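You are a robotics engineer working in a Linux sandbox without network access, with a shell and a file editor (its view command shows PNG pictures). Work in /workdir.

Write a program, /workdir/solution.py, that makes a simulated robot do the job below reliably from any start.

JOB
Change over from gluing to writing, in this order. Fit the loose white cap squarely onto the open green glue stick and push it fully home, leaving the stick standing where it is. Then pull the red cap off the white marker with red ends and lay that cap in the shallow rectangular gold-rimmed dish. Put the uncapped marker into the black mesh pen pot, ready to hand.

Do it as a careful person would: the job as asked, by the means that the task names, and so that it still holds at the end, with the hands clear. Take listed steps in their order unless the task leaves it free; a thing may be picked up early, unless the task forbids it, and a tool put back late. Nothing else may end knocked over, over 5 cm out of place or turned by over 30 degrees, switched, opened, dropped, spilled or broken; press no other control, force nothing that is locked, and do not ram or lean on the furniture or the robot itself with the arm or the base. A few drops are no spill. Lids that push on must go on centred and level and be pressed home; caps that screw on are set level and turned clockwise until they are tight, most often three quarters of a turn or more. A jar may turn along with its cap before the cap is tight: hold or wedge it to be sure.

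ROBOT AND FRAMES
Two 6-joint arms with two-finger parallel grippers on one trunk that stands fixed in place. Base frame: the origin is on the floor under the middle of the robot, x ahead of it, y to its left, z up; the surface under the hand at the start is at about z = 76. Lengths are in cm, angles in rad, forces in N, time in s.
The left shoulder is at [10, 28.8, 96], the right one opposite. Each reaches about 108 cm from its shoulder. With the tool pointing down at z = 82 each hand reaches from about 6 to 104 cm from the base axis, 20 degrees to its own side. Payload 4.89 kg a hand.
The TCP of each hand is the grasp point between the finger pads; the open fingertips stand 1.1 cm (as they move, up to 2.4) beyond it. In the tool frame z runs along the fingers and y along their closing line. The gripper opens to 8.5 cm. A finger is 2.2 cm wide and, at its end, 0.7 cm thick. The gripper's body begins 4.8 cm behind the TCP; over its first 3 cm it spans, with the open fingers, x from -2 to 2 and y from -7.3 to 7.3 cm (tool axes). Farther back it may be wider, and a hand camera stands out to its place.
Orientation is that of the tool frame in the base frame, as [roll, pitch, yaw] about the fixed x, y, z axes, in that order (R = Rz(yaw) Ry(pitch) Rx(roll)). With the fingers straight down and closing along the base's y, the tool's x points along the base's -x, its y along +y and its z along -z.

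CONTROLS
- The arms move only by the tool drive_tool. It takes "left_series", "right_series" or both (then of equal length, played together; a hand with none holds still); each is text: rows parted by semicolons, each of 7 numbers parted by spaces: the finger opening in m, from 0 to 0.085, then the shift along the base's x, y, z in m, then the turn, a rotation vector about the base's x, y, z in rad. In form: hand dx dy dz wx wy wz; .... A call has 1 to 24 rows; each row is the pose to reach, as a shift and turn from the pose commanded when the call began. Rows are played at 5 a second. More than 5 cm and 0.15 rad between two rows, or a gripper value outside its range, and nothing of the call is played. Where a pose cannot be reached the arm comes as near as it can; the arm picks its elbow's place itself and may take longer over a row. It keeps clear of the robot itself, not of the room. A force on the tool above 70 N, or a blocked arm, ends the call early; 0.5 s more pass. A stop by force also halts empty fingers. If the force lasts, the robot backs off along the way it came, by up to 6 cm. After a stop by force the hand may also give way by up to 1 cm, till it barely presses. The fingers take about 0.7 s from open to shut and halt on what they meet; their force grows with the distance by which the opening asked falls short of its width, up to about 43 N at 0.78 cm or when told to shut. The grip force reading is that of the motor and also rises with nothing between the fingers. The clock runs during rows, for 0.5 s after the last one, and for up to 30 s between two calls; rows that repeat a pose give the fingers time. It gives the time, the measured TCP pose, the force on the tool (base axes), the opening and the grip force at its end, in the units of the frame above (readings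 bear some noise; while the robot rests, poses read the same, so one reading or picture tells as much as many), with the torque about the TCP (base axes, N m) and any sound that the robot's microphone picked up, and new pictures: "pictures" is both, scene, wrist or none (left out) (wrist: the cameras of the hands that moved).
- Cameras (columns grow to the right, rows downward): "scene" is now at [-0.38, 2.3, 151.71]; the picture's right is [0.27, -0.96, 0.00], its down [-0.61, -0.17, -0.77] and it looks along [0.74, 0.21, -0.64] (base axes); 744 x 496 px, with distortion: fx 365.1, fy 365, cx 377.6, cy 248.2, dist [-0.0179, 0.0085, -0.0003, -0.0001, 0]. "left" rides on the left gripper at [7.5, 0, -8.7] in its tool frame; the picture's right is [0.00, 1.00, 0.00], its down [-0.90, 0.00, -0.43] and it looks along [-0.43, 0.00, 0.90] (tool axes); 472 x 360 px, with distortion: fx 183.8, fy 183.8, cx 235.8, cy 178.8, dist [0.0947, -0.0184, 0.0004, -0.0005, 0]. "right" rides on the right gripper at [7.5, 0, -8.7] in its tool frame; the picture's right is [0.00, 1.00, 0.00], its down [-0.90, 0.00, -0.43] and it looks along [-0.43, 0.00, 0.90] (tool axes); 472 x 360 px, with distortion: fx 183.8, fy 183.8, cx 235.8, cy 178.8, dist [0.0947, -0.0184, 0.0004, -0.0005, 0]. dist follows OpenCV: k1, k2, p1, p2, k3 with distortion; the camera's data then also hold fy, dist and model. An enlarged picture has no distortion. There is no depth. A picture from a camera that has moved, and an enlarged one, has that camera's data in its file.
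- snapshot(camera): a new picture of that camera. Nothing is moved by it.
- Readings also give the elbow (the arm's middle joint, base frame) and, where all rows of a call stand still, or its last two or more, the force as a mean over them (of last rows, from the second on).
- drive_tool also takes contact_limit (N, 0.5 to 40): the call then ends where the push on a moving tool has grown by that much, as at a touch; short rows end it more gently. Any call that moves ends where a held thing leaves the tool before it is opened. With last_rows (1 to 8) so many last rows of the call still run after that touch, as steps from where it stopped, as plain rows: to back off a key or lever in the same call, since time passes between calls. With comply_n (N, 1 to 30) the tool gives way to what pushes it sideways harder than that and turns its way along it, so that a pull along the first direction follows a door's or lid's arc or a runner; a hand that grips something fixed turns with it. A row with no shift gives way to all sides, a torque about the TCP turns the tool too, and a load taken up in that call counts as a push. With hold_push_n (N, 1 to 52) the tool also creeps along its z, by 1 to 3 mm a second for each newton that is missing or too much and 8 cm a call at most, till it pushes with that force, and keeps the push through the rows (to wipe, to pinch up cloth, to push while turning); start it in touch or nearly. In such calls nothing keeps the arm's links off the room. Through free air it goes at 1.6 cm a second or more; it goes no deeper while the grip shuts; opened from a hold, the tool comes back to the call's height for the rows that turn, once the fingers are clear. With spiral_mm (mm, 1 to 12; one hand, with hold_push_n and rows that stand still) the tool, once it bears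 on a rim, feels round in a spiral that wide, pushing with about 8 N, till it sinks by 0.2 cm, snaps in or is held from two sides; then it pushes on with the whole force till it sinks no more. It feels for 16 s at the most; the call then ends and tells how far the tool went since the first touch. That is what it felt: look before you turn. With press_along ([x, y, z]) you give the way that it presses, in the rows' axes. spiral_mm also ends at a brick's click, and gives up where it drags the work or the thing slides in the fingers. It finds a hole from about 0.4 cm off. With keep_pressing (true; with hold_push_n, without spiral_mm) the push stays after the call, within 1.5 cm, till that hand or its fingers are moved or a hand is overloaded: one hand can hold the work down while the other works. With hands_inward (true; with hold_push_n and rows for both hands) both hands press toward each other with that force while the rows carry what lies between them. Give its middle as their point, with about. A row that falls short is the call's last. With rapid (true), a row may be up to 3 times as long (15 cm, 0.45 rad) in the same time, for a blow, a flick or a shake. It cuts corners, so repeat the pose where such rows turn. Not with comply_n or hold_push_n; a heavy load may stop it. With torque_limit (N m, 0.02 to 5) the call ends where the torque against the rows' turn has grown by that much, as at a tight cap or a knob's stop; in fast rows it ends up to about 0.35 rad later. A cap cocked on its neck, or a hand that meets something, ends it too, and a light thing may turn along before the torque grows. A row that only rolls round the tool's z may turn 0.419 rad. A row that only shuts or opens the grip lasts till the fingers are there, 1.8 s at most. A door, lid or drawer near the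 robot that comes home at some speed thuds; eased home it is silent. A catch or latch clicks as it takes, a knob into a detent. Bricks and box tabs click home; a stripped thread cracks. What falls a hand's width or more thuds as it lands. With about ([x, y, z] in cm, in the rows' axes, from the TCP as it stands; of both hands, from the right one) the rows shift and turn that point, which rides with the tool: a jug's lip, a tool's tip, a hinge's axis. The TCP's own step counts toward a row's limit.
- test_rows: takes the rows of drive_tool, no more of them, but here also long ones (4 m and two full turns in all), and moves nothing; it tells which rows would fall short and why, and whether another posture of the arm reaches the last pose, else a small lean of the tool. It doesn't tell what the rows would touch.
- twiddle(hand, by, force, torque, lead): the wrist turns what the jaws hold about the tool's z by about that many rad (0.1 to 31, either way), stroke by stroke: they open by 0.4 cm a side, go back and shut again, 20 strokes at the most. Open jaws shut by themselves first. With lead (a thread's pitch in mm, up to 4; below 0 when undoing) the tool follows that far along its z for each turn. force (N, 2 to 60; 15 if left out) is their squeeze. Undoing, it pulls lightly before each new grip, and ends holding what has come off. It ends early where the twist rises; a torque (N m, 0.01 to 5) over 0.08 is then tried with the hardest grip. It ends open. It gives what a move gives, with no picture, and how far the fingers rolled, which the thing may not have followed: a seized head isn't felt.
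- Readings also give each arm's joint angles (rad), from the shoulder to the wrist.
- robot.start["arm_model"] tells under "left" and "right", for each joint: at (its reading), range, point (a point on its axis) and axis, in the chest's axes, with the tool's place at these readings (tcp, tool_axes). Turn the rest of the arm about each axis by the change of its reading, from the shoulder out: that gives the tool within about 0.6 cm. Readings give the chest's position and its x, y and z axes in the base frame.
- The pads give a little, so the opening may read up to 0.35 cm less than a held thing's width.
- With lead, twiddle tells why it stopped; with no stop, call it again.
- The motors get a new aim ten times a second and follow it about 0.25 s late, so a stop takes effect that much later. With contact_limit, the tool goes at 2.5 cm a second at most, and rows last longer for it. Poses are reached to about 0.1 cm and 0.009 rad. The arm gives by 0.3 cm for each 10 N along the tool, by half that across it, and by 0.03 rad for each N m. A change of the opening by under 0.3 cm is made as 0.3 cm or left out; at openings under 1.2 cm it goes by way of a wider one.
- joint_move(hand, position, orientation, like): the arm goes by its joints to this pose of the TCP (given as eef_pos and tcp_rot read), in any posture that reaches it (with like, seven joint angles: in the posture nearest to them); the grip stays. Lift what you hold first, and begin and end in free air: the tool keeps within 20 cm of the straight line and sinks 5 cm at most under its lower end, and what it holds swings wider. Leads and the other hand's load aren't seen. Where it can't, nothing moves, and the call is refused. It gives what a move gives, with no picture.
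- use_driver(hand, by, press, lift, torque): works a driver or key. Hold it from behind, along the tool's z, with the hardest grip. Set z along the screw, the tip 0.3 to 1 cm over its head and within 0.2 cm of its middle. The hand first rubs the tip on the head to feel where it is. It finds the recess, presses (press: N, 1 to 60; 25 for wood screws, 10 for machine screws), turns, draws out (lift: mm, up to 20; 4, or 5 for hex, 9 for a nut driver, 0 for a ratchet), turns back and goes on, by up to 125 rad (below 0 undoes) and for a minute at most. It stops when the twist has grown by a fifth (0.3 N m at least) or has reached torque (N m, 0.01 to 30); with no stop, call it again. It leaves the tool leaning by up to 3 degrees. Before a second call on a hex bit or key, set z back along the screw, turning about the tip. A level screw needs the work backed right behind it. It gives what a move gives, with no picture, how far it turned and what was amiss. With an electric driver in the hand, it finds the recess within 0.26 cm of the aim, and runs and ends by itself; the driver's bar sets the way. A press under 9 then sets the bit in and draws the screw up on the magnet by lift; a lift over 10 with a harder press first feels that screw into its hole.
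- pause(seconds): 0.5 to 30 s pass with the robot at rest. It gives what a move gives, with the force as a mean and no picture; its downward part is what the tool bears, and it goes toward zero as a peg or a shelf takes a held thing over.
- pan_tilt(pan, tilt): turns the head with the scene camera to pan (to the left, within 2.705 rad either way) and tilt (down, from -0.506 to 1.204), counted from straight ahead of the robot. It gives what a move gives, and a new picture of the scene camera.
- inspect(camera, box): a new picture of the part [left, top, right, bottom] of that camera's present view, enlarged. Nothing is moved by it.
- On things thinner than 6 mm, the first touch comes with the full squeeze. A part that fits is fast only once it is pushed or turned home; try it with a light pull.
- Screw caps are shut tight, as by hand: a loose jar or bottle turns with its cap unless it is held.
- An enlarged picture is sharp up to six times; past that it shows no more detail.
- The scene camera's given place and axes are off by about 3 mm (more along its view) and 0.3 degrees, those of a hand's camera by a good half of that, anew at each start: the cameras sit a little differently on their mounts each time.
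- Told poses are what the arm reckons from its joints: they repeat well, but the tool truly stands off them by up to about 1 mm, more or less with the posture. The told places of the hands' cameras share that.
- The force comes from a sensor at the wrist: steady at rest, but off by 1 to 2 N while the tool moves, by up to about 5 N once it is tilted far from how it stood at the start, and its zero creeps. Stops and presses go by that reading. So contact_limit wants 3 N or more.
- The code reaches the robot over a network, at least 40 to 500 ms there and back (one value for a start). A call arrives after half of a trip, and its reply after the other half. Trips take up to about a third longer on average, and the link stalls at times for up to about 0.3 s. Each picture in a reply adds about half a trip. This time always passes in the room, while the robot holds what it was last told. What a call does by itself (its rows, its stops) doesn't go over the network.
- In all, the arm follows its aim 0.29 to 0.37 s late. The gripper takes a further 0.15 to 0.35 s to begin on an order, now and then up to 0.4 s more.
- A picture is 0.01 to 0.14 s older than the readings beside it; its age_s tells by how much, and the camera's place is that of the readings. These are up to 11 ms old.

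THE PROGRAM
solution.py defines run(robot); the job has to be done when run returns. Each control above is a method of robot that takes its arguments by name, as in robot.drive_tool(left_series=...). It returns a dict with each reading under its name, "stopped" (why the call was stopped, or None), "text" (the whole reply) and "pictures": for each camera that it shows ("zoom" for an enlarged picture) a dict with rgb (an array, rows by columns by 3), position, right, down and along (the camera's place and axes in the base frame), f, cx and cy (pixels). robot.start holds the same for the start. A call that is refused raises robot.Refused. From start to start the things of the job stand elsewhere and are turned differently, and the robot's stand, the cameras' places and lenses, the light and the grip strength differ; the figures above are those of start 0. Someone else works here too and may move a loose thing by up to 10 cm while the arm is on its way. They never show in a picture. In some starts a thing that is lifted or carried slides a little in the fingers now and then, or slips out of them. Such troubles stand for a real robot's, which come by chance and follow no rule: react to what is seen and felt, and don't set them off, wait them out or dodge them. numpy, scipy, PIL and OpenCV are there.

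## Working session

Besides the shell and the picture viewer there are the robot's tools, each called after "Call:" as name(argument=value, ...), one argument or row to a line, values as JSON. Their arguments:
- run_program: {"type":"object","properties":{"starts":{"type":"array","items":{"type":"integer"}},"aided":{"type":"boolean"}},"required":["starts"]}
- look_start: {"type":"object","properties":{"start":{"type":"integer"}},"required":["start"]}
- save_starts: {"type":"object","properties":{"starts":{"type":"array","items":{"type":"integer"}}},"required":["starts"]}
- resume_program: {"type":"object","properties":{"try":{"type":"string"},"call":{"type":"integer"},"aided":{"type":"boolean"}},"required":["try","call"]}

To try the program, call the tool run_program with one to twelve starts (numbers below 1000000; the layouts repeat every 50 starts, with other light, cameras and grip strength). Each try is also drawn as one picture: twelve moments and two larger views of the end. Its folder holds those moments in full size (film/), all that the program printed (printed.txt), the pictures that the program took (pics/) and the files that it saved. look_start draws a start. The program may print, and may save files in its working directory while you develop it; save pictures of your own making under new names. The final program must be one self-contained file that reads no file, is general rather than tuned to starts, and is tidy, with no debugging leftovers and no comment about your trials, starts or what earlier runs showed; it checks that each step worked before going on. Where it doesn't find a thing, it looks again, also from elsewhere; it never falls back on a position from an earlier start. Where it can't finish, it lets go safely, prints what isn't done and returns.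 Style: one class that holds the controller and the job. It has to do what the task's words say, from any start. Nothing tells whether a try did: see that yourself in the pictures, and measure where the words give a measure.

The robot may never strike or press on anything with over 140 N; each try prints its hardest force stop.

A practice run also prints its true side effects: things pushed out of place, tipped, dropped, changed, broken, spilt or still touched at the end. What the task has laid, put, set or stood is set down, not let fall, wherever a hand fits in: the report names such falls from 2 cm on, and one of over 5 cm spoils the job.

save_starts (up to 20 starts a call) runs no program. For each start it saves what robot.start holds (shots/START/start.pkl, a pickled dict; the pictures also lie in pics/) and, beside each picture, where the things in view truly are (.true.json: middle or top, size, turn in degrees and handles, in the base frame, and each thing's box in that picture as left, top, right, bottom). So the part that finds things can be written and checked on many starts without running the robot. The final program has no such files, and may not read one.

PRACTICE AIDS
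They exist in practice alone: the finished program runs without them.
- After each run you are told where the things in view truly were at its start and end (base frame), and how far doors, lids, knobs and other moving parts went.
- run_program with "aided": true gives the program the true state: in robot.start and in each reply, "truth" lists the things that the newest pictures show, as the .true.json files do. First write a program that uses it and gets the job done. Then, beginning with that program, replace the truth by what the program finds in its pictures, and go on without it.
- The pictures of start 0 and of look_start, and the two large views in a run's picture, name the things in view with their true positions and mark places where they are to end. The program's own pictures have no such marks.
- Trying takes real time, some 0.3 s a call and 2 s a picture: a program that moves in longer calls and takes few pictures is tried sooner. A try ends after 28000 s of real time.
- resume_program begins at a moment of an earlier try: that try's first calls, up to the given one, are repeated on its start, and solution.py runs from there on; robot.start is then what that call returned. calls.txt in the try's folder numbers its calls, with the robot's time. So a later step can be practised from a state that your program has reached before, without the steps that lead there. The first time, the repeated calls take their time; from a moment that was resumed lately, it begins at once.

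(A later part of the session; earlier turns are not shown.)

```bash
cd /workdir && ls && wc -l src/*.py && cat src/a_head.py src/b_motion.py
```

```text
__pycache__
e1.py
e2.py
e3.py
e4.py
e5.py
ed.py
final.sh
lg.sh
lib0.py
mk.sh
mont.py
off.py
old
ov.py
p1.py
p2.py
pics
rs.sh
runs
shots
show.sh
sm.sh
solution.py
src
start0
t1.py
t10.py
t11.py
t12.py
t13.py
t14.py
t15.py
t16.py
t17.py
t18.py
t19.py
t2.py
t20.py
t21.py
t22.py
t23.py
t24.py
t25.py
t26.py
t27.py
t28.py
t29.py
t3.py
t30.py
t31.py
t32.py
t33.py
t34.py
t35.py
t36.py
t37.py
t38.py
t39.py
t4.py
t40.py
t41.py
t42.py
t43.py
t44.py
t5.py
t6.py
t7.py
t8.py
t9.py
tab.py
tru.py
v
   174 src/a_head.py
   255 src/b_motion.py
   333 src/c_vision.py
   138 src/d_grip.py
    67 src/d_rod.py
    69 src/e6.py
    34 src/e7.py
    78 src/e8.py
    10 src/e8b.py
    12 src/e9.py
   101 src/e_glue.py
   408 src/f_marker.py
    25 src/g_run.py
    14 src/t_ex.py
     3 src/t_mk.py
     2 src/t_run.py
    18 src/t_tip.py
   108 src/x_dev.py
     6 src/z_resume.py
  1855 total
import itertools
from collections import namedtuple

import cv2
import numpy as np
from scipy.spatial.transform import Rotation

X, Y, Z = np.eye(3)
ORIGIN = np.zeros(3), np.eye(3)
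HANDS = ("left", "right")
OTHER = {"left": "right", "right": "left"}
INWARD = {"left": -1.0, "right": 1.0}
JOINTS = [0, 1, 3, 4, 5, 6]
CAMERA_AXES = ("right", "down", "along")

# Sizes in cm.
TABLE = 76.0
FINGERTIP = 2.35
FOREARM_R, WRIST_R = 6.0, 5.0
STICK_R, STICK_H, SEAT, CAPPED_H = 1.25, 8.3, 6.62, 9.35
LID_R, LID_H, LID_DOME = 1.3, 2.7, 0.22
MARKER_R, MARKER_L, TAIL_L, BARREL_END = 0.7, 12.2, 1.15, 9.55
CAP_R, CAP_BORE, CAP_L = 0.8, 0.6, 3.65
PENCIL_R, PENCIL_L, SHAFT = 0.37, 17.2, (2.35, 16.05)
POT_R, POT_H, POT_FLOOR = 4.0, 9.8, 0.7
DISH_HALF, DISH_CORNER, DISH_RIM, DISH_FLOOR = np.array([5.6, 7.9]), 1.5, 78.0, 76.6
CLUTTER = 78.6  # the flat things on the craft mat are no higher than this
HOVER, PARKING = 12.0, 112.0
ATTEMPTS = 8

# The dish lies beyond the fingers' reach, so the marker, held by its tail, carries its loose cap there.
GAP = 1.12  # drawn out this far, the cap is off its seat and only hangs on the nose
DEEP = 3.5  # how far past the dish's rim the nib goes where the arm allows
VIEWS = (-4.5, 5.5)  # the camera looks into the dish from this far to either side of that way

WOOD = np.array([0.15, -0.245])  # the table's red and blue over green, as logarithms


def unit(v):
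    v = np.asarray(v, float)
    return v / np.linalg.norm(v)


def heading(angle, slope=0.0):
    """Unit vector at this azimuth that points down by slope."""
    return np.array([np.cos(angle) * np.cos(slope), np.sin(angle) * np.cos(slope), -np.sin(slope)])


def azimuth(v):
    return np.arctan2(v[1], v[0])


def turn(vector):
    return cv2.Rodrigues(np.asarray(vector, float))[0]


def turn_between(start, end):
    return Rotation.from_matrix(end @ start.T).as_rotvec()


def frame(z, x):
    """Axes with this z and with x as near as may be to the given one."""
    z = unit(z)
    x = unit(x - z * np.dot(x, z))
    return np.column_stack([x, np.cross(z, x), z])


def compose(outer, inner):
    """A pose (place, axes) given within another, in the frame of that other."""
    return outer[0] + outer[1] @ inner[0], outer[1] @ inner[1]


def inverse(pose):
    return -pose[0] @ pose[1], pose[1].T


def at_height(xy, z):
    return np.array([xy[0], xy[1], z], float)


def steps(size, count):
    """Zero and so many steps to either side of it."""
    return size * np.arange(-count, count + 1)


def beads(start, end, radius, count):
    """Spheres (x, y, z, r) in a row."""
    return np.column_stack([np.linspace(start, end, count), np.full(count, radius)])


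def project(picture, points):
    """Pixels of points in a camera's picture."""
    rays = np.atleast_2d(points) - picture["position"]
    flat = np.column_stack([rays @ picture["right"], rays @ picture["down"]])
    flat /= np.maximum(rays @ picture["along"], 1.0)[:, None]
    if picture.get("dist") is not None:
        square = np.minimum((flat ** 2).sum(axis=1, keepdims=True), 3.0)
        flat *= 1 + picture["dist"][0] * square + picture["dist"][1] * square ** 2
    return flat * picture["f"] + [picture["cx"], picture["cy"]]


def circle(count):
    return np.array([heading(angle) for angle in np.linspace(0.01, 2 * np.pi + 0.01, count, endpoint=False)])


RING = circle(24)
Part = namedtuple("Part", "colour outline margin heights radii")
Kind = namedtuple("Kind", "parts radius length postures least_match least_evidence blurs borders",
                  defaults=(10, (0.1, 0.035), ()))
Lane = namedtuple("Lane", "hand nib radius entry way axes slope")


def drum(colour, start, end, radius, end_radius=None, margin=0.4):
    """A round part along a thing's z, with points on its outline and on a margin around it."""
    end_radius = end_radius or radius
    outline, wider = (np.vstack([(radius + m) * RING + (start - m) * Z, (end_radius + m) * RING + (end + m) * Z])
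                      for m in (0, margin))
    return Part(colour, outline, wider, (start, end), (radius, end_radius))


def dish_rim(wider=0.0):
    """Points round the dish, in its own frame."""
    return np.sign(RING) * [*(DISH_HALF - DISH_CORNER), 0] + (DISH_CORNER + wider) * RING


def strokes(segments):
    """Points about 0.25 cm apart on straight edges, and the edges' directions there."""
    rows = [[*point, *unit(end - start)] for start, end in np.array(segments)
            for point in np.linspace(start, end, 4 + int(np.linalg.norm(end - start) / 0.25))[1:-1]]
    return np.hsplit(np.array(rows), 2)


def pad_edges():
    """The edges of the open fingers' pads that a hand's camera sees, in the tool's frame."""
    tip, base, near, far, face, inner, outer = 0.91, -2.55, 1.01, -0.93, 4.24, 4.47, 5.03
    side = [(near, inner, tip), (near, outer, tip), (near, outer, base), (near, inner, base), (near, inner, tip)]
    rim = [(near, face, tip), (far, face, tip), (far, face, base)]
    one = np.array([*zip(side, side[1:]), *zip(rim, rim[1:])])
    return strokes([*one, *one * [1, -1, 1]])


def lying(radius, span, floor=TABLE):
    """Postures (height, axes) of a round thing on its side."""
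    return [(floor + radius, frame(heading(angle), Z)) for angle in np.arange(0, span - 0.1, np.pi / 12)]


UPRIGHT = [(TABLE, np.eye(3))]
LID_POSTURES = UPRIGHT + [(TABLE + LID_H, frame(-Z, X))] + lying(LID_R, 2 * np.pi)[::2]
BODY = [drum("teal", 1.25, SEAT, STICK_R), drum("pale", 0, 1.25, STICK_R)]
TOP = [drum("pale", SEAT, 7.6, 1.0), drum("pale", 7.6, STICK_H - 0.1, 0.86)]
BARREL = [drum("red", 0, TAIL_L, 0.6, 0.68), drum("pale", TAIL_L, BARREL_END, 0.68)]
NOSE = [drum("red", BARREL_END, 10.7, 0.53, margin=0), drum("red", 10.7, MARKER_L, 0.5, 0.08, margin=0)]
PENCIL = [drum("red", *SHAFT, PENCIL_R), drum("pale", 1.0, SHAFT[0], PENCIL_R, margin=0)]
RED_ENDS = (TAIL_L, -1), (BARREL_END, 1)  # where along a rod its red has a border, and on which side the red is
KINDS = {
    "stick": Kind(BODY + TOP, STICK_R, STICK_H, UPRIGHT, 0.3),
    "capped stick": Kind(BODY + [drum("pale", SEAT, CAPPED_H - LID_DOME, LID_R)], LID_R, CAPPED_H, UPRIGHT, 0.3),
    "lid": Kind([drum("pale", 0, LID_H - LID_DOME, LID_R, margin=0.7), drum("grey", -0.01, 0, 1.0, margin=0)],
                LID_R, LID_H, UPRIGHT, 0.5),
    "marker": Kind([drum("red", BARREL_END, BARREL_END + CAP_L, 0.78)] + BARREL, CAP_R, BARREL_END + CAP_L,
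                   lying(0.75, 2 * np.pi), 0.4, borders=RED_ENDS),
    "bare marker": Kind(BARREL + NOSE, MARKER_R, MARKER_L, lying(MARKER_R, 2 * np.pi), 0.4, borders=RED_ENDS),
    "pencil": Kind(PENCIL, PENCIL_R, PENCIL_L, lying(PENCIL_R, 2 * np.pi), 0.5, 55, borders=list(zip(SHAFT, (1, -1)))),
    "cap": Kind([drum("red", 0, CAP_L, CAP_R), drum("red", -0.01, 0, CAP_BORE, margin=0)],
                CAP_R, CAP_L, lying(CAP_R, 2 * np.pi), 0.5),
    "pot": Kind([drum("dark", 0, POT_H, POT_R, margin=2.5)], POT_R, POT_H, UPRIGHT, -0.1, 55, (0.4, 0.2)),
    "dish": Kind([Part("grey", dish_rim(-0.2), dish_rim(1.0), (), ())], 0.0, 0.0, [(DISH_RIM, np.eye(3))], 0.4, 55, (0.25, 0.1)),
}


class Trouble(Exception):
    """A step did not work."""


class Job:
    def __init__(self, robot):
        self.robot = robot
        self.last = robot.start
        self.opening = {hand: 8.5 for hand in HANDS}
        self.things = {}  # poses of the things that stand or lie free, by name
        self.held = {}  # for a hand: the name of what it holds and its pose in the tool's frame
        self.marker = "marker"  # its name, which changes when the cap comes off
        self.carrier = None  # the rod, hand and grip that bring the red cap to the dish
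        self.cap_loose = False  # whether that cap is off the marker and not yet on its carrier
        self.pencil_place = None  # where the pencil belongs, while it is borrowed
        self.heard = ""
        pictures = robot.start["pictures"]
        self.grey = {camera: self.balance(picture) for camera, picture in pictures.items()}
        self.mounts = {hand: self.carried(pictures[hand], inverse(self.pose(hand))) for hand in HANDS}
        self.mount_error = {hand: self.calibrate(hand, pictures[hand]) for hand in HANDS}
        self.head = pictures["scene"]
        model = robot.start["arm_model"]["right"]
        points = np.array(model["point"])[JOINTS]
        across = unit(model["axis"][1])
        self.limits = np.array(model["range"])[JOINTS]
        self.root = points[0] + np.round(robot.start["chest position"])
        self.upper = np.linalg.norm(np.cross(points[2] - points[1], across))
        self.fore = np.linalg.norm(np.cross(points[3] - points[2], across))
        self.fore_offset = (points[3] - points[0]) @ across
        self.offset = (points[4] - points[0]) @ across
        self.knuckle = abs((points[5] - points[4]) @ unit(model["axis"][5]))
        self.tool = (model["tcp"] - points[4]) @ unit(model["tool_axes"][2])

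    # ---- kinematics: the left arm is the mirror image of the right one ----

    def chain(self, hand, q):
        """Tool pose and the points shoulder, elbow, wrist 1, 2 and 3 at joint angles q."""
        ahead, side = heading(q[0]), heading(q[0] + np.pi / 2)
        shoulder = self.root + self.fore_offset * side
        elbow = shoulder + self.upper * (np.sin(q[1]) * ahead + np.cos(q[1]) * Z)
        wrist1 = elbow + self.fore * (np.sin(q[1] + q[2]) * ahead + np.cos(q[1] + q[2]) * Z)
        wrist2 = wrist1 + (self.offset - self.fore_offset) * side
        pitch = q[3] - q[1] - q[2]
        knuckle = np.cos(pitch) * ahead + np.sin(pitch) * Z
        z = np.sin(q[4]) * (np.sin(pitch) * ahead - np.cos(pitch) * Z) + np.cos(q[4]) * side
        x = -np.cos(q[5]) * knuckle - np.sin(q[5]) * np.cross(z, knuckle)
        wrist3 = wrist2 + self.knuckle * knuckle
        mirror = np.array([1.0, INWARD[hand], 1.0])
        points = np.array([shoulder, elbow, wrist1, wrist2, wrist3]) * mirror
        return (wrist3 + self.tool * z) * mirror, frame(z * mirror, x * mirror), points

    def solve(self, hand, p, R, bend=0.09):
        """Joint angles for a tool pose, with the elbow up and bent by at least bend; else None."""
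        mirror = np.array([1.0, INWARD[hand], 1.0])
        z, x = R[:, 2] * mirror, R[:, 0] * mirror
        wrist3 = p * mirror - self.tool * z - self.root
        swing = azimuth(wrist3) - np.arcsin(min(1.0, self.offset / np.hypot(*wrist3[:2])))
        ahead, side = heading(swing), heading(swing + np.pi / 2)
        yaw = np.arccos(np.clip(z @ side, -1, 1))
        pitch = np.arctan2(z @ ahead, -z[2])
        knuckle = np.cos(pitch) * ahead + np.sin(pitch) * Z
        wrist1 = wrist3 - self.knuckle * knuckle
        out, up = wrist1 @ ahead, wrist1[2]
        cosine = (out ** 2 + up ** 2 - self.upper ** 2 - self.fore ** 2) / (2 * self.upper * self.fore)
        if not -1 < cosine <= np.cos(bend) or np.sin(yaw) < 0.3:
            return None
        elbow = np.arccos(cosine)
        lift = np.arctan2(out, up) - np.arctan2(self.fore * np.sin(elbow), self.upper + self.fore * cosine)
        roll = np.arctan2(-x @ np.cross(z, knuckle), -x @ knuckle)
        q = np.array([swing, lift, elbow, pitch + lift + elbow, yaw, roll])
        return q if np.all((q > self.limits[:, 0] + 0.02) & (q < self.limits[:, 1] - 0.02)) else None

    def pose(self, hand):
        angles = self.last[hand + "_tcp_rot"]
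        return np.array(self.last[hand + "_eef_pos"]), Rotation.from_euler("xyz", angles).as_matrix()

    def joints(self, hand):
        return np.array(self.last[hand + "_joint angles"])[JOINTS]

    def shoulder(self, hand):
        return self.root * [1.0, INWARD[hand], 1.0]

    def outward(self, hand, point):
        """Azimuth from this arm's shoulder to a point."""
        return azimuth(point - self.shoulder(hand))

    # ---- clearance ----

    def hand_spheres(self, hand, p, R, opening=None):
        half = (self.opening[hand] if opening is None else opening) / 2
        rows = [beads([0, 0, -11.5], [0, 0, -self.tool], 4.2, 6),
                beads([4.0, 0, -9.7], [8.0, 0, -9.7], 2.6, 3)]
        for s in (-1, 1):
            rows += [beads([x, s * (half + 0.45), 1.85], [x, s * (half + 0.7), -1.5], 0.55, 4) for x in (-0.6, 0.6)]
            rows += [beads([0, s * (half + 1.0), -3.0], [0, s * (4.7 + 0.22 * half), -6.6], 1.6, 4),
                     beads([0, 0, -6.8], [0, s * (4.4 + 0.22 * half), -7.5], 2.0, 4)]
        if hand in self.held:
            name, (foot, axes) = self.held[hand]
            rows.append(beads(foot + 0.5 * axes[:, 2], foot + KINDS[name].length * axes[:, 2],
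                              KINDS[name].radius, 10))
        spheres = np.vstack(rows)
        return np.column_stack([spheres[:, :3] @ R.T + p, spheres[:, 3]])

    def arm_spheres(self, hand, q, opening=None):
        p, R, (shoulder, elbow, wrist1, wrist2, wrist3) = self.chain(hand, q)
        side = unit(wrist2 - wrist1)
        return np.vstack([beads(shoulder + 13 * side, elbow + 13 * side, 7.0, 9),
                          beads(elbow, wrist1, FOREARM_R, 21),
                          beads(wrist1, wrist2, WRIST_R, 6),
                          beads(wrist2, wrist3, WRIST_R, 5),
                          self.hand_spheres(hand, p, R, opening)])

    def posts(self, skip):
        """The things on the table as upright cylinders (x, y, radius, top)."""
        rows = [[0, 0, 0, 0]]
        for name, (p, R) in self.things.items():
            if name not in skip:
                radius, length, lean = KINDS[name].radius, KINDS[name].length, np.hypot(*R[:2, 2])
                for x, y, z in np.linspace(p, p + length * R[:, 2], 2 + int(length * lean)):
                    rows.append([x, y, radius, z + radius * lean])
        return np.array(rows)

    def clearance(self, spheres, skip=(), floor=-100.0):
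        """Least gap between spheres and the things on the table, and a floor at this height."""
        posts = self.posts(skip)
        aside = np.linalg.norm(spheres[:, None, :2] - posts[:, :2], axis=2) - posts[:, 2]
        above = spheres[:, None, 2] - posts[:, 3]
        gaps = np.hypot(np.maximum(aside, 0), np.maximum(above, 0)) + np.minimum(np.maximum(aside, above), 0)
        return np.min(np.minimum(gaps.min(axis=1), spheres[:, 2] - floor) - spheres[:, 3])

    @staticmethod
    def apart(one, two):
        distance = np.linalg.norm(one[:, None, :3] - two[None, :, :3], axis=2)
        return np.min(distance - one[:, None, 3] - two[None, :, 3])

    # ---- motion ----

    def call(self, name, **arguments):
        reply = getattr(self.robot, name)(**arguments)
        if "left_eef_pos" in reply:
            self.last = reply
        self.heard += "".join(line for line in reply["text"].splitlines() if "heard" in line)
        return reply

    def play(self, paths, may_stop=False, **options):
        """Drive the hands through lists of poses, one pose a row."""
        total, done = max(len(path) for path in paths.values()), 0
        while done < total:
            base = {hand: self.pose(hand) for hand in paths}
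            rows = []
            while len(rows) < 24 and done < total:
                row = {}
                for hand, path in paths.items():
                    p, R = path[min(done, len(path) - 1)]
                    row[hand] = [self.opening[hand] / 100, *(p - base[hand][0]) / 100, *turn_between(base[hand][1], R)]
                if max(np.linalg.norm(values[4:]) for values in row.values()) > 2.0:
                    break
                rows.append(row)
                done += 1
            series = {hand + "_series": ";".join(" ".join("%.5f" % v for v in row[hand]) for row in rows)
                      for hand in paths}
            reply = self.call("drive_tool", pictures="none", **series, **options)
            for hand, (name, _) in list(self.held.items()):
                gone = "(%s hand): the held thing left" % hand in (reply["stopped"] or "")
                if gone or reply[hand + "_width"] < 0.8 * KINDS[name].radius:
                    del self.held[hand]
                    raise Trouble("the %s slipped out of the fingers" % name)
            if reply["stopped"]:
                if may_stop:
                    break
                raise Trouble(reply["stopped"])
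        return reply

    @staticmethod
    def sample(curve, step=4.0, swivel=0.125):
        """Poses along curve(0..1), easing in and out, no farther apart than step and swivel."""
        marks = np.linspace(0, 1, 41)
        poses = [curve(u) for u in marks]
        cost = np.cumsum([0] + [max(np.linalg.norm(a[0] - b[0]) / step,
                                    np.linalg.norm(turn_between(a[1], b[1])) / swivel, 1e-6)
                                for a, b in zip(poses, poses[1:])])
        count = int(np.ceil(cost[-1])) + 2
        pace = np.minimum(1, np.minimum(np.arange(1, count + 1), np.arange(count, 0, -1)) / 2.5)
        return [curve(u) for u in np.interp(np.cumsum(pace) / pace.sum() * cost[-1], cost, marks)]

    def line(self, start, end, step=4.0, swivel=0.125):
        spin = turn_between(start[1], end[1])
        return self.sample(lambda u: (start[0] + u * (end[0] - start[0]), turn(u * spin) @ start[1]), step, swivel)

    def arc(self, hand, start, end, step=4.0, swivel=0.125):
        return self.sample(lambda u: self.chain(hand, start + u * (end - start))[:2], step, swivel)

    def move(self, hand, p, R=None, step=3.0, swivel=0.125, **options):
        now = self.pose(hand)
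        return self.play({hand: self.line(now, (p, now[1] if R is None else R), step, swivel)}, **options)

    def shift(self, hand, by, step=3.0, **options):
        return self.move(hand, self.pose(hand)[0] + by, step=step, **options)

    def fingers(self, hand, opening):
        self.opening[hand] = opening
        self.play({hand: [self.pose(hand)]}, may_stop=True)
        return self.last[hand + "_width"]

    def raised(self, hand, q, rise):
        """Joint angles with the tool higher by rise, drawn toward the shoulder as far as that takes."""
        p, R, _ = self.chain(hand, q)
        back = -heading(self.outward(hand, p))
        found = (self.solve(hand, p + rise * Z + draw * back, R, 0.3) for draw in range(0, 40, 3))
        return next((angles for angles in found if angles is not None), q)

    def travel(self, hand, p, R, step=4.0, swivel=0.125):
        """Go to a pose in free air by the joints, on a way that clears the things and the other arm."""
        start, goal = self.joints(hand), self.solve(hand, p, R)
        if goal is None:
            raise Trouble("a pose is out of the %s arm's reach" % hand)
        other = self.arm_spheres(OTHER[hand], self.joints(OTHER[hand]))

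        def room(q):
            spheres = self.arm_spheres(hand, q)
            return min(self.clearance(spheres, floor=TABLE + 3), self.apart(spheres, other))

        def least_room(way):
            return min(room(q) for a, b in zip(way, way[1:])
                       for q in np.linspace(a, b, 3 + int(np.abs(b - a).max() / 0.08)))

        if room(goal) < 0:
            raise Trouble("something is in the %s arm's way" % hand)
        ways = [[start, goal]]
        for rise in (6, 14, 24):
            first, second = self.raised(hand, start, rise), self.raised(hand, goal, rise)
            ways += [[start, first, goal], [start, second, goal], [start, first, second, goal]]
        for inward in (0.2, 0.45):
            aside = np.array([inward, 0, 0, 0, 0, 0])
            ways.append([start, self.raised(hand, start, 10) - aside, self.raised(hand, goal, 10) - aside, goal])
        needed = min(2.5, room(start) - 0.2, room(goal) - 0.2)
        way = next((way for way in ways if least_room(way) >= needed), None)
        if way is None:
            way = max(ways, key=least_room)
            if least_room(way) < min(needed, 0.5):
                raise Trouble("there is no clear way for the %s arm" % hand)
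        path = [pose for a, b in zip(way, way[1:]) for pose in self.arc(hand, a, b, step, swivel)]
        self.play({hand: path[:-1] + [(p, R)]})

    def park(self, hand):
        spot = np.array([36.0, -66.0 * INWARD[hand], PARKING])
        if np.linalg.norm(self.pose(hand)[0] - spot) > 2:
            self.travel(hand, spot, frame(-Z, -X))

    def rise(self, hand):
        if self.pose(hand)[0][2] < PARKING - HOVER:
            self.move(hand, *self.chain(hand, self.raised(hand, self.joints(hand), HOVER))[:2], step=2.0)

    def withdraw(self, hand):
        """Take an empty hand back the way its fingers point, and out of the way."""
        p, R = self.pose(hand)
        if p[2] < PARKING - 1:
            self.move(hand, p - 6 * R[:, 2], step=2.0)
        self.park(hand)
```

```bash
cd /workdir && cat src/c_vision.py
```

```text
    # ---- seeing ----

    @staticmethod
    def tones(picture):
        """Red over green, blue over green and brightness of each pixel, as logarithms."""
        logs = np.log(cv2.GaussianBlur(picture["rgb"].astype(np.float32), (0, 0), 0.7) + 4)
        return np.dstack([logs[..., 0] - logs[..., 1], logs[..., 2] - logs[..., 1], logs.mean(axis=2)])

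    @staticmethod
    def pixels(image, places):
        """An image's values at these places; zero outside of it."""
        return cv2.remap(image, np.float32(places)[:, None], None, cv2.INTER_LINEAR)[:, 0]

    def balance(self, picture):
        """The tones that grey has in this camera, at the brightness of the wooden table."""
        spots = np.array([[x, y, TABLE] for x in range(46, 110, 2) for y in range(-60, 70, 2)])
        samples = self.pixels(self.tones(picture), project(picture, spots))
        wood = np.array([0.18, -0.28, 0.0])
        for spread in (0.15, 0.08, 0.05):
            wood = np.median(samples[np.hypot(*(samples[:, :2] - wood[:2]).T) < spread], axis=0)
        return wood - [*WOOD, 0]

    def classify(self, camera, picture):
        """Add to a picture its tones and how well each pixel matches each colour, from -1 to 1."""
        tones = self.tones(picture) - self.grey[camera].astype(np.float32)
        red, blue, light = np.moveaxis(tones, 2, 0)
        wood = np.hypot(red - WOOD[0], blue - WOOD[1]) < 0.07
        if wood.mean() > 0.15:
            light = light - np.percentile(light[wood], 60)
        tint = np.hypot(red, blue)
        scores = {"red": (red - 1.5 * np.abs(blue) - 0.3) / 0.15,
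                  "teal": np.minimum(-red - 0.03 - np.maximum(blue + 0.12, 0) * 0.7, 0.12 - blue) / 0.08,
                  "pale": np.minimum((0.165 - np.hypot(red - 0.015, blue + 0.025)) / 0.04, (light + 1.1) / 0.15),
                  "grey": np.minimum((0.22 - tint) / 0.08, (light + 1.3) / 0.2),
                  "dark": np.minimum((-0.2 - light) / 0.12, (0.4 - tint) / 0.08)}
        return dict(picture, tones=tones, colours={name: np.clip(score, -1, 1) for name, score in scores.items()})

    @staticmethod
    def carried(picture, pose):
        """A camera's data, with its place and axes carried along by a pose."""
        axes = {axis: pose[1] @ picture[axis] for axis in CAMERA_AXES}
        return dict(picture, position=pose[0] + pose[1] @ picture["position"], **axes)

    def look(self, camera, points=None):
        """A classified picture of all that a camera sees, or an enlarged one of these points."""
        if points is None:
            picture = self.call("snapshot", camera=camera)["pictures"][camera]
        else:
            view = self.head if camera == "scene" else self.carried(self.mounts[camera], self.pose(camera))
            size = np.array(view["rgb"].shape[1::-1])
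            pixels = project(view, points)
            half = size / 2 * np.clip(np.max((np.ptp(pixels, axis=0) + 24) / size), 1 / 6, 0.8)
            middle = np.clip((pixels.min(axis=0) + pixels.max(axis=0)) / 2, half, size - half)
            box = [int(edge) for edge in (*(middle - half), *(middle + half))]
            picture = self.call("inspect", camera=camera, box=box)["pictures"]["zoom"]
        if camera in HANDS:
            picture = dict(picture, position=picture["position"] + self.pose(camera)[1] @ self.mount_error[camera])
        return self.classify(camera, picture)

    def calibrate(self, hand, picture):
        """How far a hand's camera sits off its told place, in the tool's frame, judged by the open fingers."""
        picture, pose = self.classify(hand, picture), self.pose(hand)
        for blur in (0.14, 0.05):
            score = self.edge_scorer(pad_edges(), pose, picture, blur)
            pose = self.climb(score, pose, (X, Y, Z), (), 0.0, blur, 0.004)
        return (self.pose(hand)[0] - pose[0]) @ pose[1]

    @staticmethod
    def outline(name, pose):
        return np.vstack([part.outline for part in KINDS[name].parts]) @ pose[1].T + pose[0]

    @staticmethod
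    def paint(image, pixels, value):
        cv2.fillConvexPoly(image, cv2.convexHull(np.round(16 * pixels).astype(np.int32)), value, cv2.LINE_8, 4)

    def match(self, name, pose, picture, hidden=()):
        """How well a thing's colours at a pose explain a picture: the score and the most that it could be."""
        p, R = pose
        eye = (picture["position"] - p) @ R
        parts = sorted(KINDS[name].parts, key=lambda part: -np.linalg.norm(part.outline.mean(axis=0) - eye))
        margins = [project(picture, part.margin @ R.T + p) for part in parts]
        outlines = [project(picture, part.outline @ R.T + p) for part in parts]
        low = np.maximum(np.vstack(margins).min(axis=0).astype(int), 0)
        high = np.minimum(np.vstack(margins).max(axis=0).astype(int) + 2, picture["rgb"].shape[1::-1])
        if np.any(high <= low):
            return 0.0, 1.0
        labels = np.zeros((high - low)[::-1], np.uint8)
        for label, pixels in enumerate(margins + outlines + [project(picture, points) for points in hidden], 1):
            self.paint(labels, pixels - low, label)
        score, most = 0.0, 1 + 0.15 * cv2.contourArea(cv2.convexHull(np.float32(np.vstack(outlines))))
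        for label, part in enumerate(parts, 1):
            colour = picture["colours"][part.colour][low[1]:high[1], low[0]:high[0]]
            inside = colour[labels == label + len(parts)]
            score += inside.sum() - 1.5 * np.maximum(colour[labels == label], 0).sum()
            most += np.abs(inside).sum()
        return 1.15 * score, most

    def edges(self, name, pose, picture, hidden):
        """Points on those edges of a thing that show, and the edges' directions, in its own frame."""
        if name == "dish":
            return strokes(list(zip(dish_rim(), np.roll(dish_rim(), -1, axis=0))))
        p, R = pose
        eye, parts, ring = (picture["position"] - p) @ R, KINDS[name].parts, circle(48)
        points, tangents = strokes([
            np.outer(part.radii, heading(azimuth(eye) + side)) + np.outer(part.heights, Z) for part in parts
            for side in np.array([1, -1]) * np.arccos(min(1.0, part.radii[0] / np.hypot(*eye[:2])))])
        rims = [radius * ring + height * Z for part in parts for height, radius in zip(part.heights, part.radii)]
        points, tangents = np.vstack([points] + rims), np.vstack([tangents] + [np.cross(Z, ring)] * len(rims))
        rays = (eye - points) / np.linalg.norm(eye - points, axis=1, keepdims=True)
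        x, y, z = np.moveaxis(points[:, None] + np.geomspace(0.05, 14, 40)[:, None] * rays[:, None], 2, 0)
        covered = sum(np.hypot(x, y) < np.interp(z, part.heights, part.radii, 0, 0) - 0.01 for part in parts)
        free = np.ones(picture["rgb"].shape[:2], np.float32)
        for other in hidden:
            self.paint(free, project(picture, other), 0)
        free = self.pixels(cv2.erode(free, np.ones((7, 7))), project(picture, points @ R.T + p))
        shown = ~covered.any(axis=1) & (free > 0.5)
        return points[shown], tangents[shown]

    def edge_scorer(self, edges, pose, picture, blur):
        """A function that tells how much evidence a picture gives for these edges at a pose near this one."""
        points, tangents = edges
        if len(points) < 10:
            return lambda _: 0.0
        before, after = (project(picture, (points + reach * tangents) @ pose[1].T + pose[0]) for reach in (0, 0.05))
        normals = (after - before)[:, ::-1] * [1, -1] / (np.linalg.norm(after - before, axis=1, keepdims=True) + 1e-9)
        sigma = max(0.7, blur * picture["f"] / np.linalg.norm(pose[0] - picture["position"]))
        smooth = cv2.GaussianBlur(picture["tones"] * np.float32([1, 1, 0.3]), (0, 0), sigma)
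        slopes = [2.5 * sigma * slope for slope in np.gradient(smooth, axis=(1, 0))]

        def score(trial):
            pixels = project(picture, points @ trial[1].T + trial[0])
            rightward, downward = (self.pixels(slope, pixels) for slope in slopes)
            across = np.linalg.norm(rightward * normals[:, :1] + downward * normals[:, 1:], axis=1)
            along = np.linalg.norm(rightward * normals[:, 1:] - downward * normals[:, :1], axis=1)
            step = np.maximum(across - along, 0)
            return np.sum(step / (step + 0.07) - 0.2)
        return score

    @staticmethod
    def climb(score, pose, shifts, turns, half, step, finest):
        """Shift a thing along the given axes, and turn it about the point half along its z, to its best score."""
        moves = np.array([[*v, 0, 0, 0] for v in shifts] + [[0, 0, 0, *v / (half or 6.0)] for v in turns])

        def moved(amounts):
            move = amounts @ moves
            R = turn(move[3:]) @ pose[1]
            return pose[0] + move[:3] + half * (pose[1] - R)[:, 2], R

        axes = np.eye(len(moves))
        single = [sign * axis for axis in axes for sign in (1, -1)]
        double = [a * s + b * t for a, b in itertools.combinations(axes, 2) for s in (0.7, -0.7) for t in (0.7, -0.7)]
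        best, value = np.zeros(len(moves)), score(pose)
        for _ in range(120):
            for ways in (single, double):
                trials = [(score(moved(best + step * way)), best + step * way) for way in ways]
                result, amounts = max(trials, key=lambda trial: trial[0], default=(value, best))
                if result > value:
                    best, value = amounts, result
                    break
            else:
                step /= 2
                if step < finest:
                    break
        return moved(best)

    def fit(self, name, pose, pictures, shifts=(X, Y), turns=(), hidden=(), guesses=()):
        """Fit a thing to pictures by its colours and its edges; gives its pose and the two scores."""
        def colours(trial):
            return np.sum([self.match(name, trial, picture, hidden) for picture in pictures], axis=0)

        def climb(score, start, step, finest):
            return self.climb(score, start, shifts, turns, KINDS[name].length / 2, step, finest)

        def evidence(near, blur):
            scorers = [self.edge_scorer(self.edges(name, near, picture, hidden), near, picture, blur)
                       for picture in pictures]
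            return lambda trial: sum(scorer(trial) for scorer in scorers)

        if guesses:
            pose = max(guesses, key=evidence(pose, 0.05))
        else:
            pose = climb(lambda trial: colours(trial)[0], pose, 0.5, 0.03)
        for blur in KINDS[name].blurs:
            score = evidence(pose, blur)
            pose = climb(score, pose, blur, blur / 10)
        return pose, np.divide(*colours(pose)), score(pose)

    def finger_outlines(self, hand):
        """Corners of the finger pads, with the rim of shade that they throw on what they hold, and of their links."""
        p, R = self.pose(hand)
        half = self.last[hand + "_width"] / 2
        pad = list(itertools.product((-1.1, 1.1), (0.85 * half, half + 0.8), (-4.0, FINGERTIP)))
        link = [(x, y, z) for x in (-1.5, 1.5) for y, z in ((half + 0.3, -1), (half + 2.6, -1.5), (7, -7), (0.6, -6))]
        return [(np.array(corners) * [1, side, 1]) @ R.T + p for corners in (pad, link) for side in (1, -1)]

    def note_hold(self, hand, name, pose):
        """Note how a thing at this pose lies between the fingers, which centre it."""
        foot, axes = compose(inverse(self.pose(hand)), pose)
        self.held[hand] = name, (foot * [1, 0, 1], frame(axes[:, 2] * [1, 0, 1], axes[:, 0]))

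    def check_marker(self, hand):
        """Follow a slide of a marker or pencil in the fingers by the borders of its red; gives how far these moved."""
        (p, R), name, (foot, axes) = self.pose(hand), self.held[hand][0], self.in_hand(hand)
        y, way, offsets = R[:, 1], axes[:, 2], steps(0.05, 70)
        up, pivot = np.cross(y, way), foot + (p + 1.8 * R[:, 2] - foot) @ way * way
        picture = self.look(hand, np.vstack([self.outline(name, (foot + side * up, axes)) for side in (-2, 2)]))
        effects, slides, likely = [np.zeros(3)], [0.0], np.array([0.4, 0.6, 0.15])
        radius = min(KINDS[name].radius, MARKER_R)
        for height, reddening in KINDS[name].borders:
            border = foot + height * way + radius * frame(way, picture["position"] - foot)[:, 0]
            across = frame(border - picture["position"], reddening * way)[:, 0]
            lines = [project(picture, border + side * y + np.outer(offsets, across)) for side in steps(radius / 4.7, 2)]
            red = np.mean([self.pixels(picture["colours"]["red"], line) > 0 for line in lines], axis=0)
            rise = np.correlate(red, np.sign(steps(1, 8)) / 8, "same")
            best = np.argmax(rise * (1 - 0.1 * np.abs(offsets)))
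            self.dev_seen(offsets[best], rise[best])
            if rise[best] > 0.2:
                effects.append(likely * ([up, way, np.cross(y, border - pivot)] @ across))
                slides.append(offsets[best])
        if np.abs(slides).max() < 0.33:
            return 0.0
        raised, drawn, angle = likely * np.linalg.lstsq(effects, slides, rcond=0.05)[0]
        self.note_hold(hand, name, compose((pivot + raised * up + drawn * way, turn(angle * y)), (foot - pivot, axes)))
        return np.abs(slides).max()

    def check_lid(self, hand, picture):
        """Measure how the lid lies between the fingers."""
        foot, axes = self.in_hand(hand)
        x, _, z = self.pose(hand)[1].T
        hidden = [self.outline("stick", self.things["stick"]), *self.finger_outlines(hand)]
        guesses = [(foot + a * x + b * z, axes) for a, b in itertools.product(steps(0.05, 14), steps(0.1, 12))]
        pose, quality, evidence = self.fit("lid", (foot, axes), [picture], (x, z), (), hidden, guesses)
        if (quality < KINDS["lid"].least_match and evidence < 6) or np.linalg.norm(pose[0] - foot) > 0.55:
            raise Trouble("the lid has slid in the fingers")
        self.note_hold(hand, "lid", pose)

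    def candidates(self, name, picture, zone, hidden, count):
        """A thing's likeliest poses in a zone (x from, x to, y from, y to)."""
        part = KINDS[name].parts[0]
        key, pitch = part.outline.mean(axis=0), max(0.8, np.ptp(part.outline[:, 0]) / 6)
        grid = np.array(list(itertools.product(np.arange(*zone[:2], pitch), np.arange(*zone[2:], pitch), [0])))
        found = []
        for height, R in KINDS[name].postures:
            spots = grid + (height + (R @ key)[2]) * Z
            for spot in spots[self.pixels(picture["colours"][part.colour], project(picture, spots)) > 0]:
                found.append((np.divide(*self.match(name, (spot - R @ key, R), picture, hidden)), len(found), spot, R))
        kept = []
        for _, _, spot, R in sorted(found, reverse=True):
            if len(kept) < count and all(np.linalg.norm(spot - other) > 4 * pitch for other, _ in kept):
                kept.append((spot, R))
        return [(spot - R @ key, R) for spot, R in kept]

    def others(self, name, camera):
        """Outlines of the other solid things in a camera's view, whose pixels say nothing about this one."""
        known = {**self.things, **{self.held[hand][0]: self.in_hand(hand) for hand in self.held}}
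        solid = [self.outline(other, pose) for other, pose in known.items() if other not in (name, "pot", "dish")]
        return solid + (self.finger_outlines(camera) if camera in HANDS else [])

    def measure(self, name, camera, pose):
        """Fit a resting thing near this pose to an enlarged picture, and note it if it matches."""
        picture, starts = self.look(camera, self.outline(name, pose)), [pose]
        if name == "lid":
            starts = [(at_height(pose[0] + LID_H / 2 * (pose[1] - R)[:, 2], height), R) for height, R in LID_POSTURES]
        elif name in ("bare marker", "pencil"):
            starts.append(compose(pose, (sum(height for height, _ in KINDS[name].borders) * Z, frame(-Z, X))))
        fits = [self.fit(name, (p, R), [picture], (X, Y), [Z] if name == "dish" or abs(R[2, 2]) < 0.5 else [],
                         self.others(name, camera)) for p, R in starts]
        # A lid counts as showing its mouth only where the bore's edge is plain to see.
        merits = [evidence - 22 * ((picture["position"] - p) @ R[:, 2] < 0) if name == "lid" else quality
                  for (p, R), quality, evidence in fits]
        pose, quality, evidence = fits[np.argmax(merits)]
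        self.dev_fitted(pose, quality, evidence)
        if quality < KINDS[name].least_match or evidence < KINDS[name].least_evidence:
            return False
        self.things[name] = pose
        return True

    def find(self, name, camera, zone):
        count = 10 if name in ("pot", "dish") else 4
        poses = self.candidates(name, self.look(camera), zone, self.others(name, camera), count)
        return any(self.measure(name, camera, pose) for pose in poses)

    def look_from_above(self, hand, point):
        """Bring an empty hand's camera over a point, or as near to it as the arm reaches."""
        self.park(OTHER[hand])
        bearing = self.outward(hand, point)
        for pitch in np.radians([90, 75, 60, 45]):
            R = frame(heading(bearing, pitch), -heading(bearing) if pitch > 1.4 else Z)
            p = at_height(point, 96) - 38 * np.cos(pitch) * heading(bearing)
            if self.solve(hand, p, R, 0.25) is not None:
                self.opening[hand] = 8.5
                return self.travel(hand, p, R)
        raise Trouble("the %s hand cannot look at that place" % hand)

    def locate(self, name):
        """Search for a thing with the head's camera, then with those of the empty hands."""
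        zone = (100, 142, -25, 25) if name == "dish" else (34, 116, -66, 66)
        before = self.things.pop(name, None)
        if (before and self.measure(name, "scene", before)) or self.find(name, "scene", zone):
            return
        for x, y in [(112, 0)] if name == "dish" else [(58, 28), (84, 20), (84, -20), (58, -28), (56, 0)]:
            hand = "left" if y > 0 else "right"
            if not self.held:
                self.look_from_above(hand, np.array([x, y, TABLE]))
                if self.find(name, hand, zone):
                    return self.park(hand)
        raise Trouble("the %s is not to be seen" % name)

    def survey(self, *names):
        for hand in HANDS:
            self.park(hand)
        self.head = self.call("pan_tilt", pan=0.0, tilt=0.75)["pictures"]["scene"]
        self.things = {name: pose for name, pose in self.things.items() if name in names}
        for name in names:
            self.locate(name)

    def spot(self, name, hand):
        """Measure a thing anew with a hand's camera, where it was or near there; tells whether it was seen."""
        zone = np.add.outer(self.things[name][0][:2], np.array([-1, 1]) * (14 + KINDS[name].length)).ravel()
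        return self.measure(name, hand, self.things[name]) or self.find(name, hand, zone)

    def confirm(self, name, hand):
        """Make sure of a thing's place; gives how far it is from where it was taken to be."""
        before = self.outline(name, self.things[name])
        if not self.spot(name, hand):
            raise Trouble("the %s is no longer where it was" % name)
        return np.linalg.norm(self.outline(name, self.things[name]) - before, axis=1).max()

    def look_closely(self, name):
        hand = "left" if self.things[name][0][1] > -8 else "right"
        self.look_from_above(hand, self.things[name][0])
        self.confirm(name, hand)
        return hand
```

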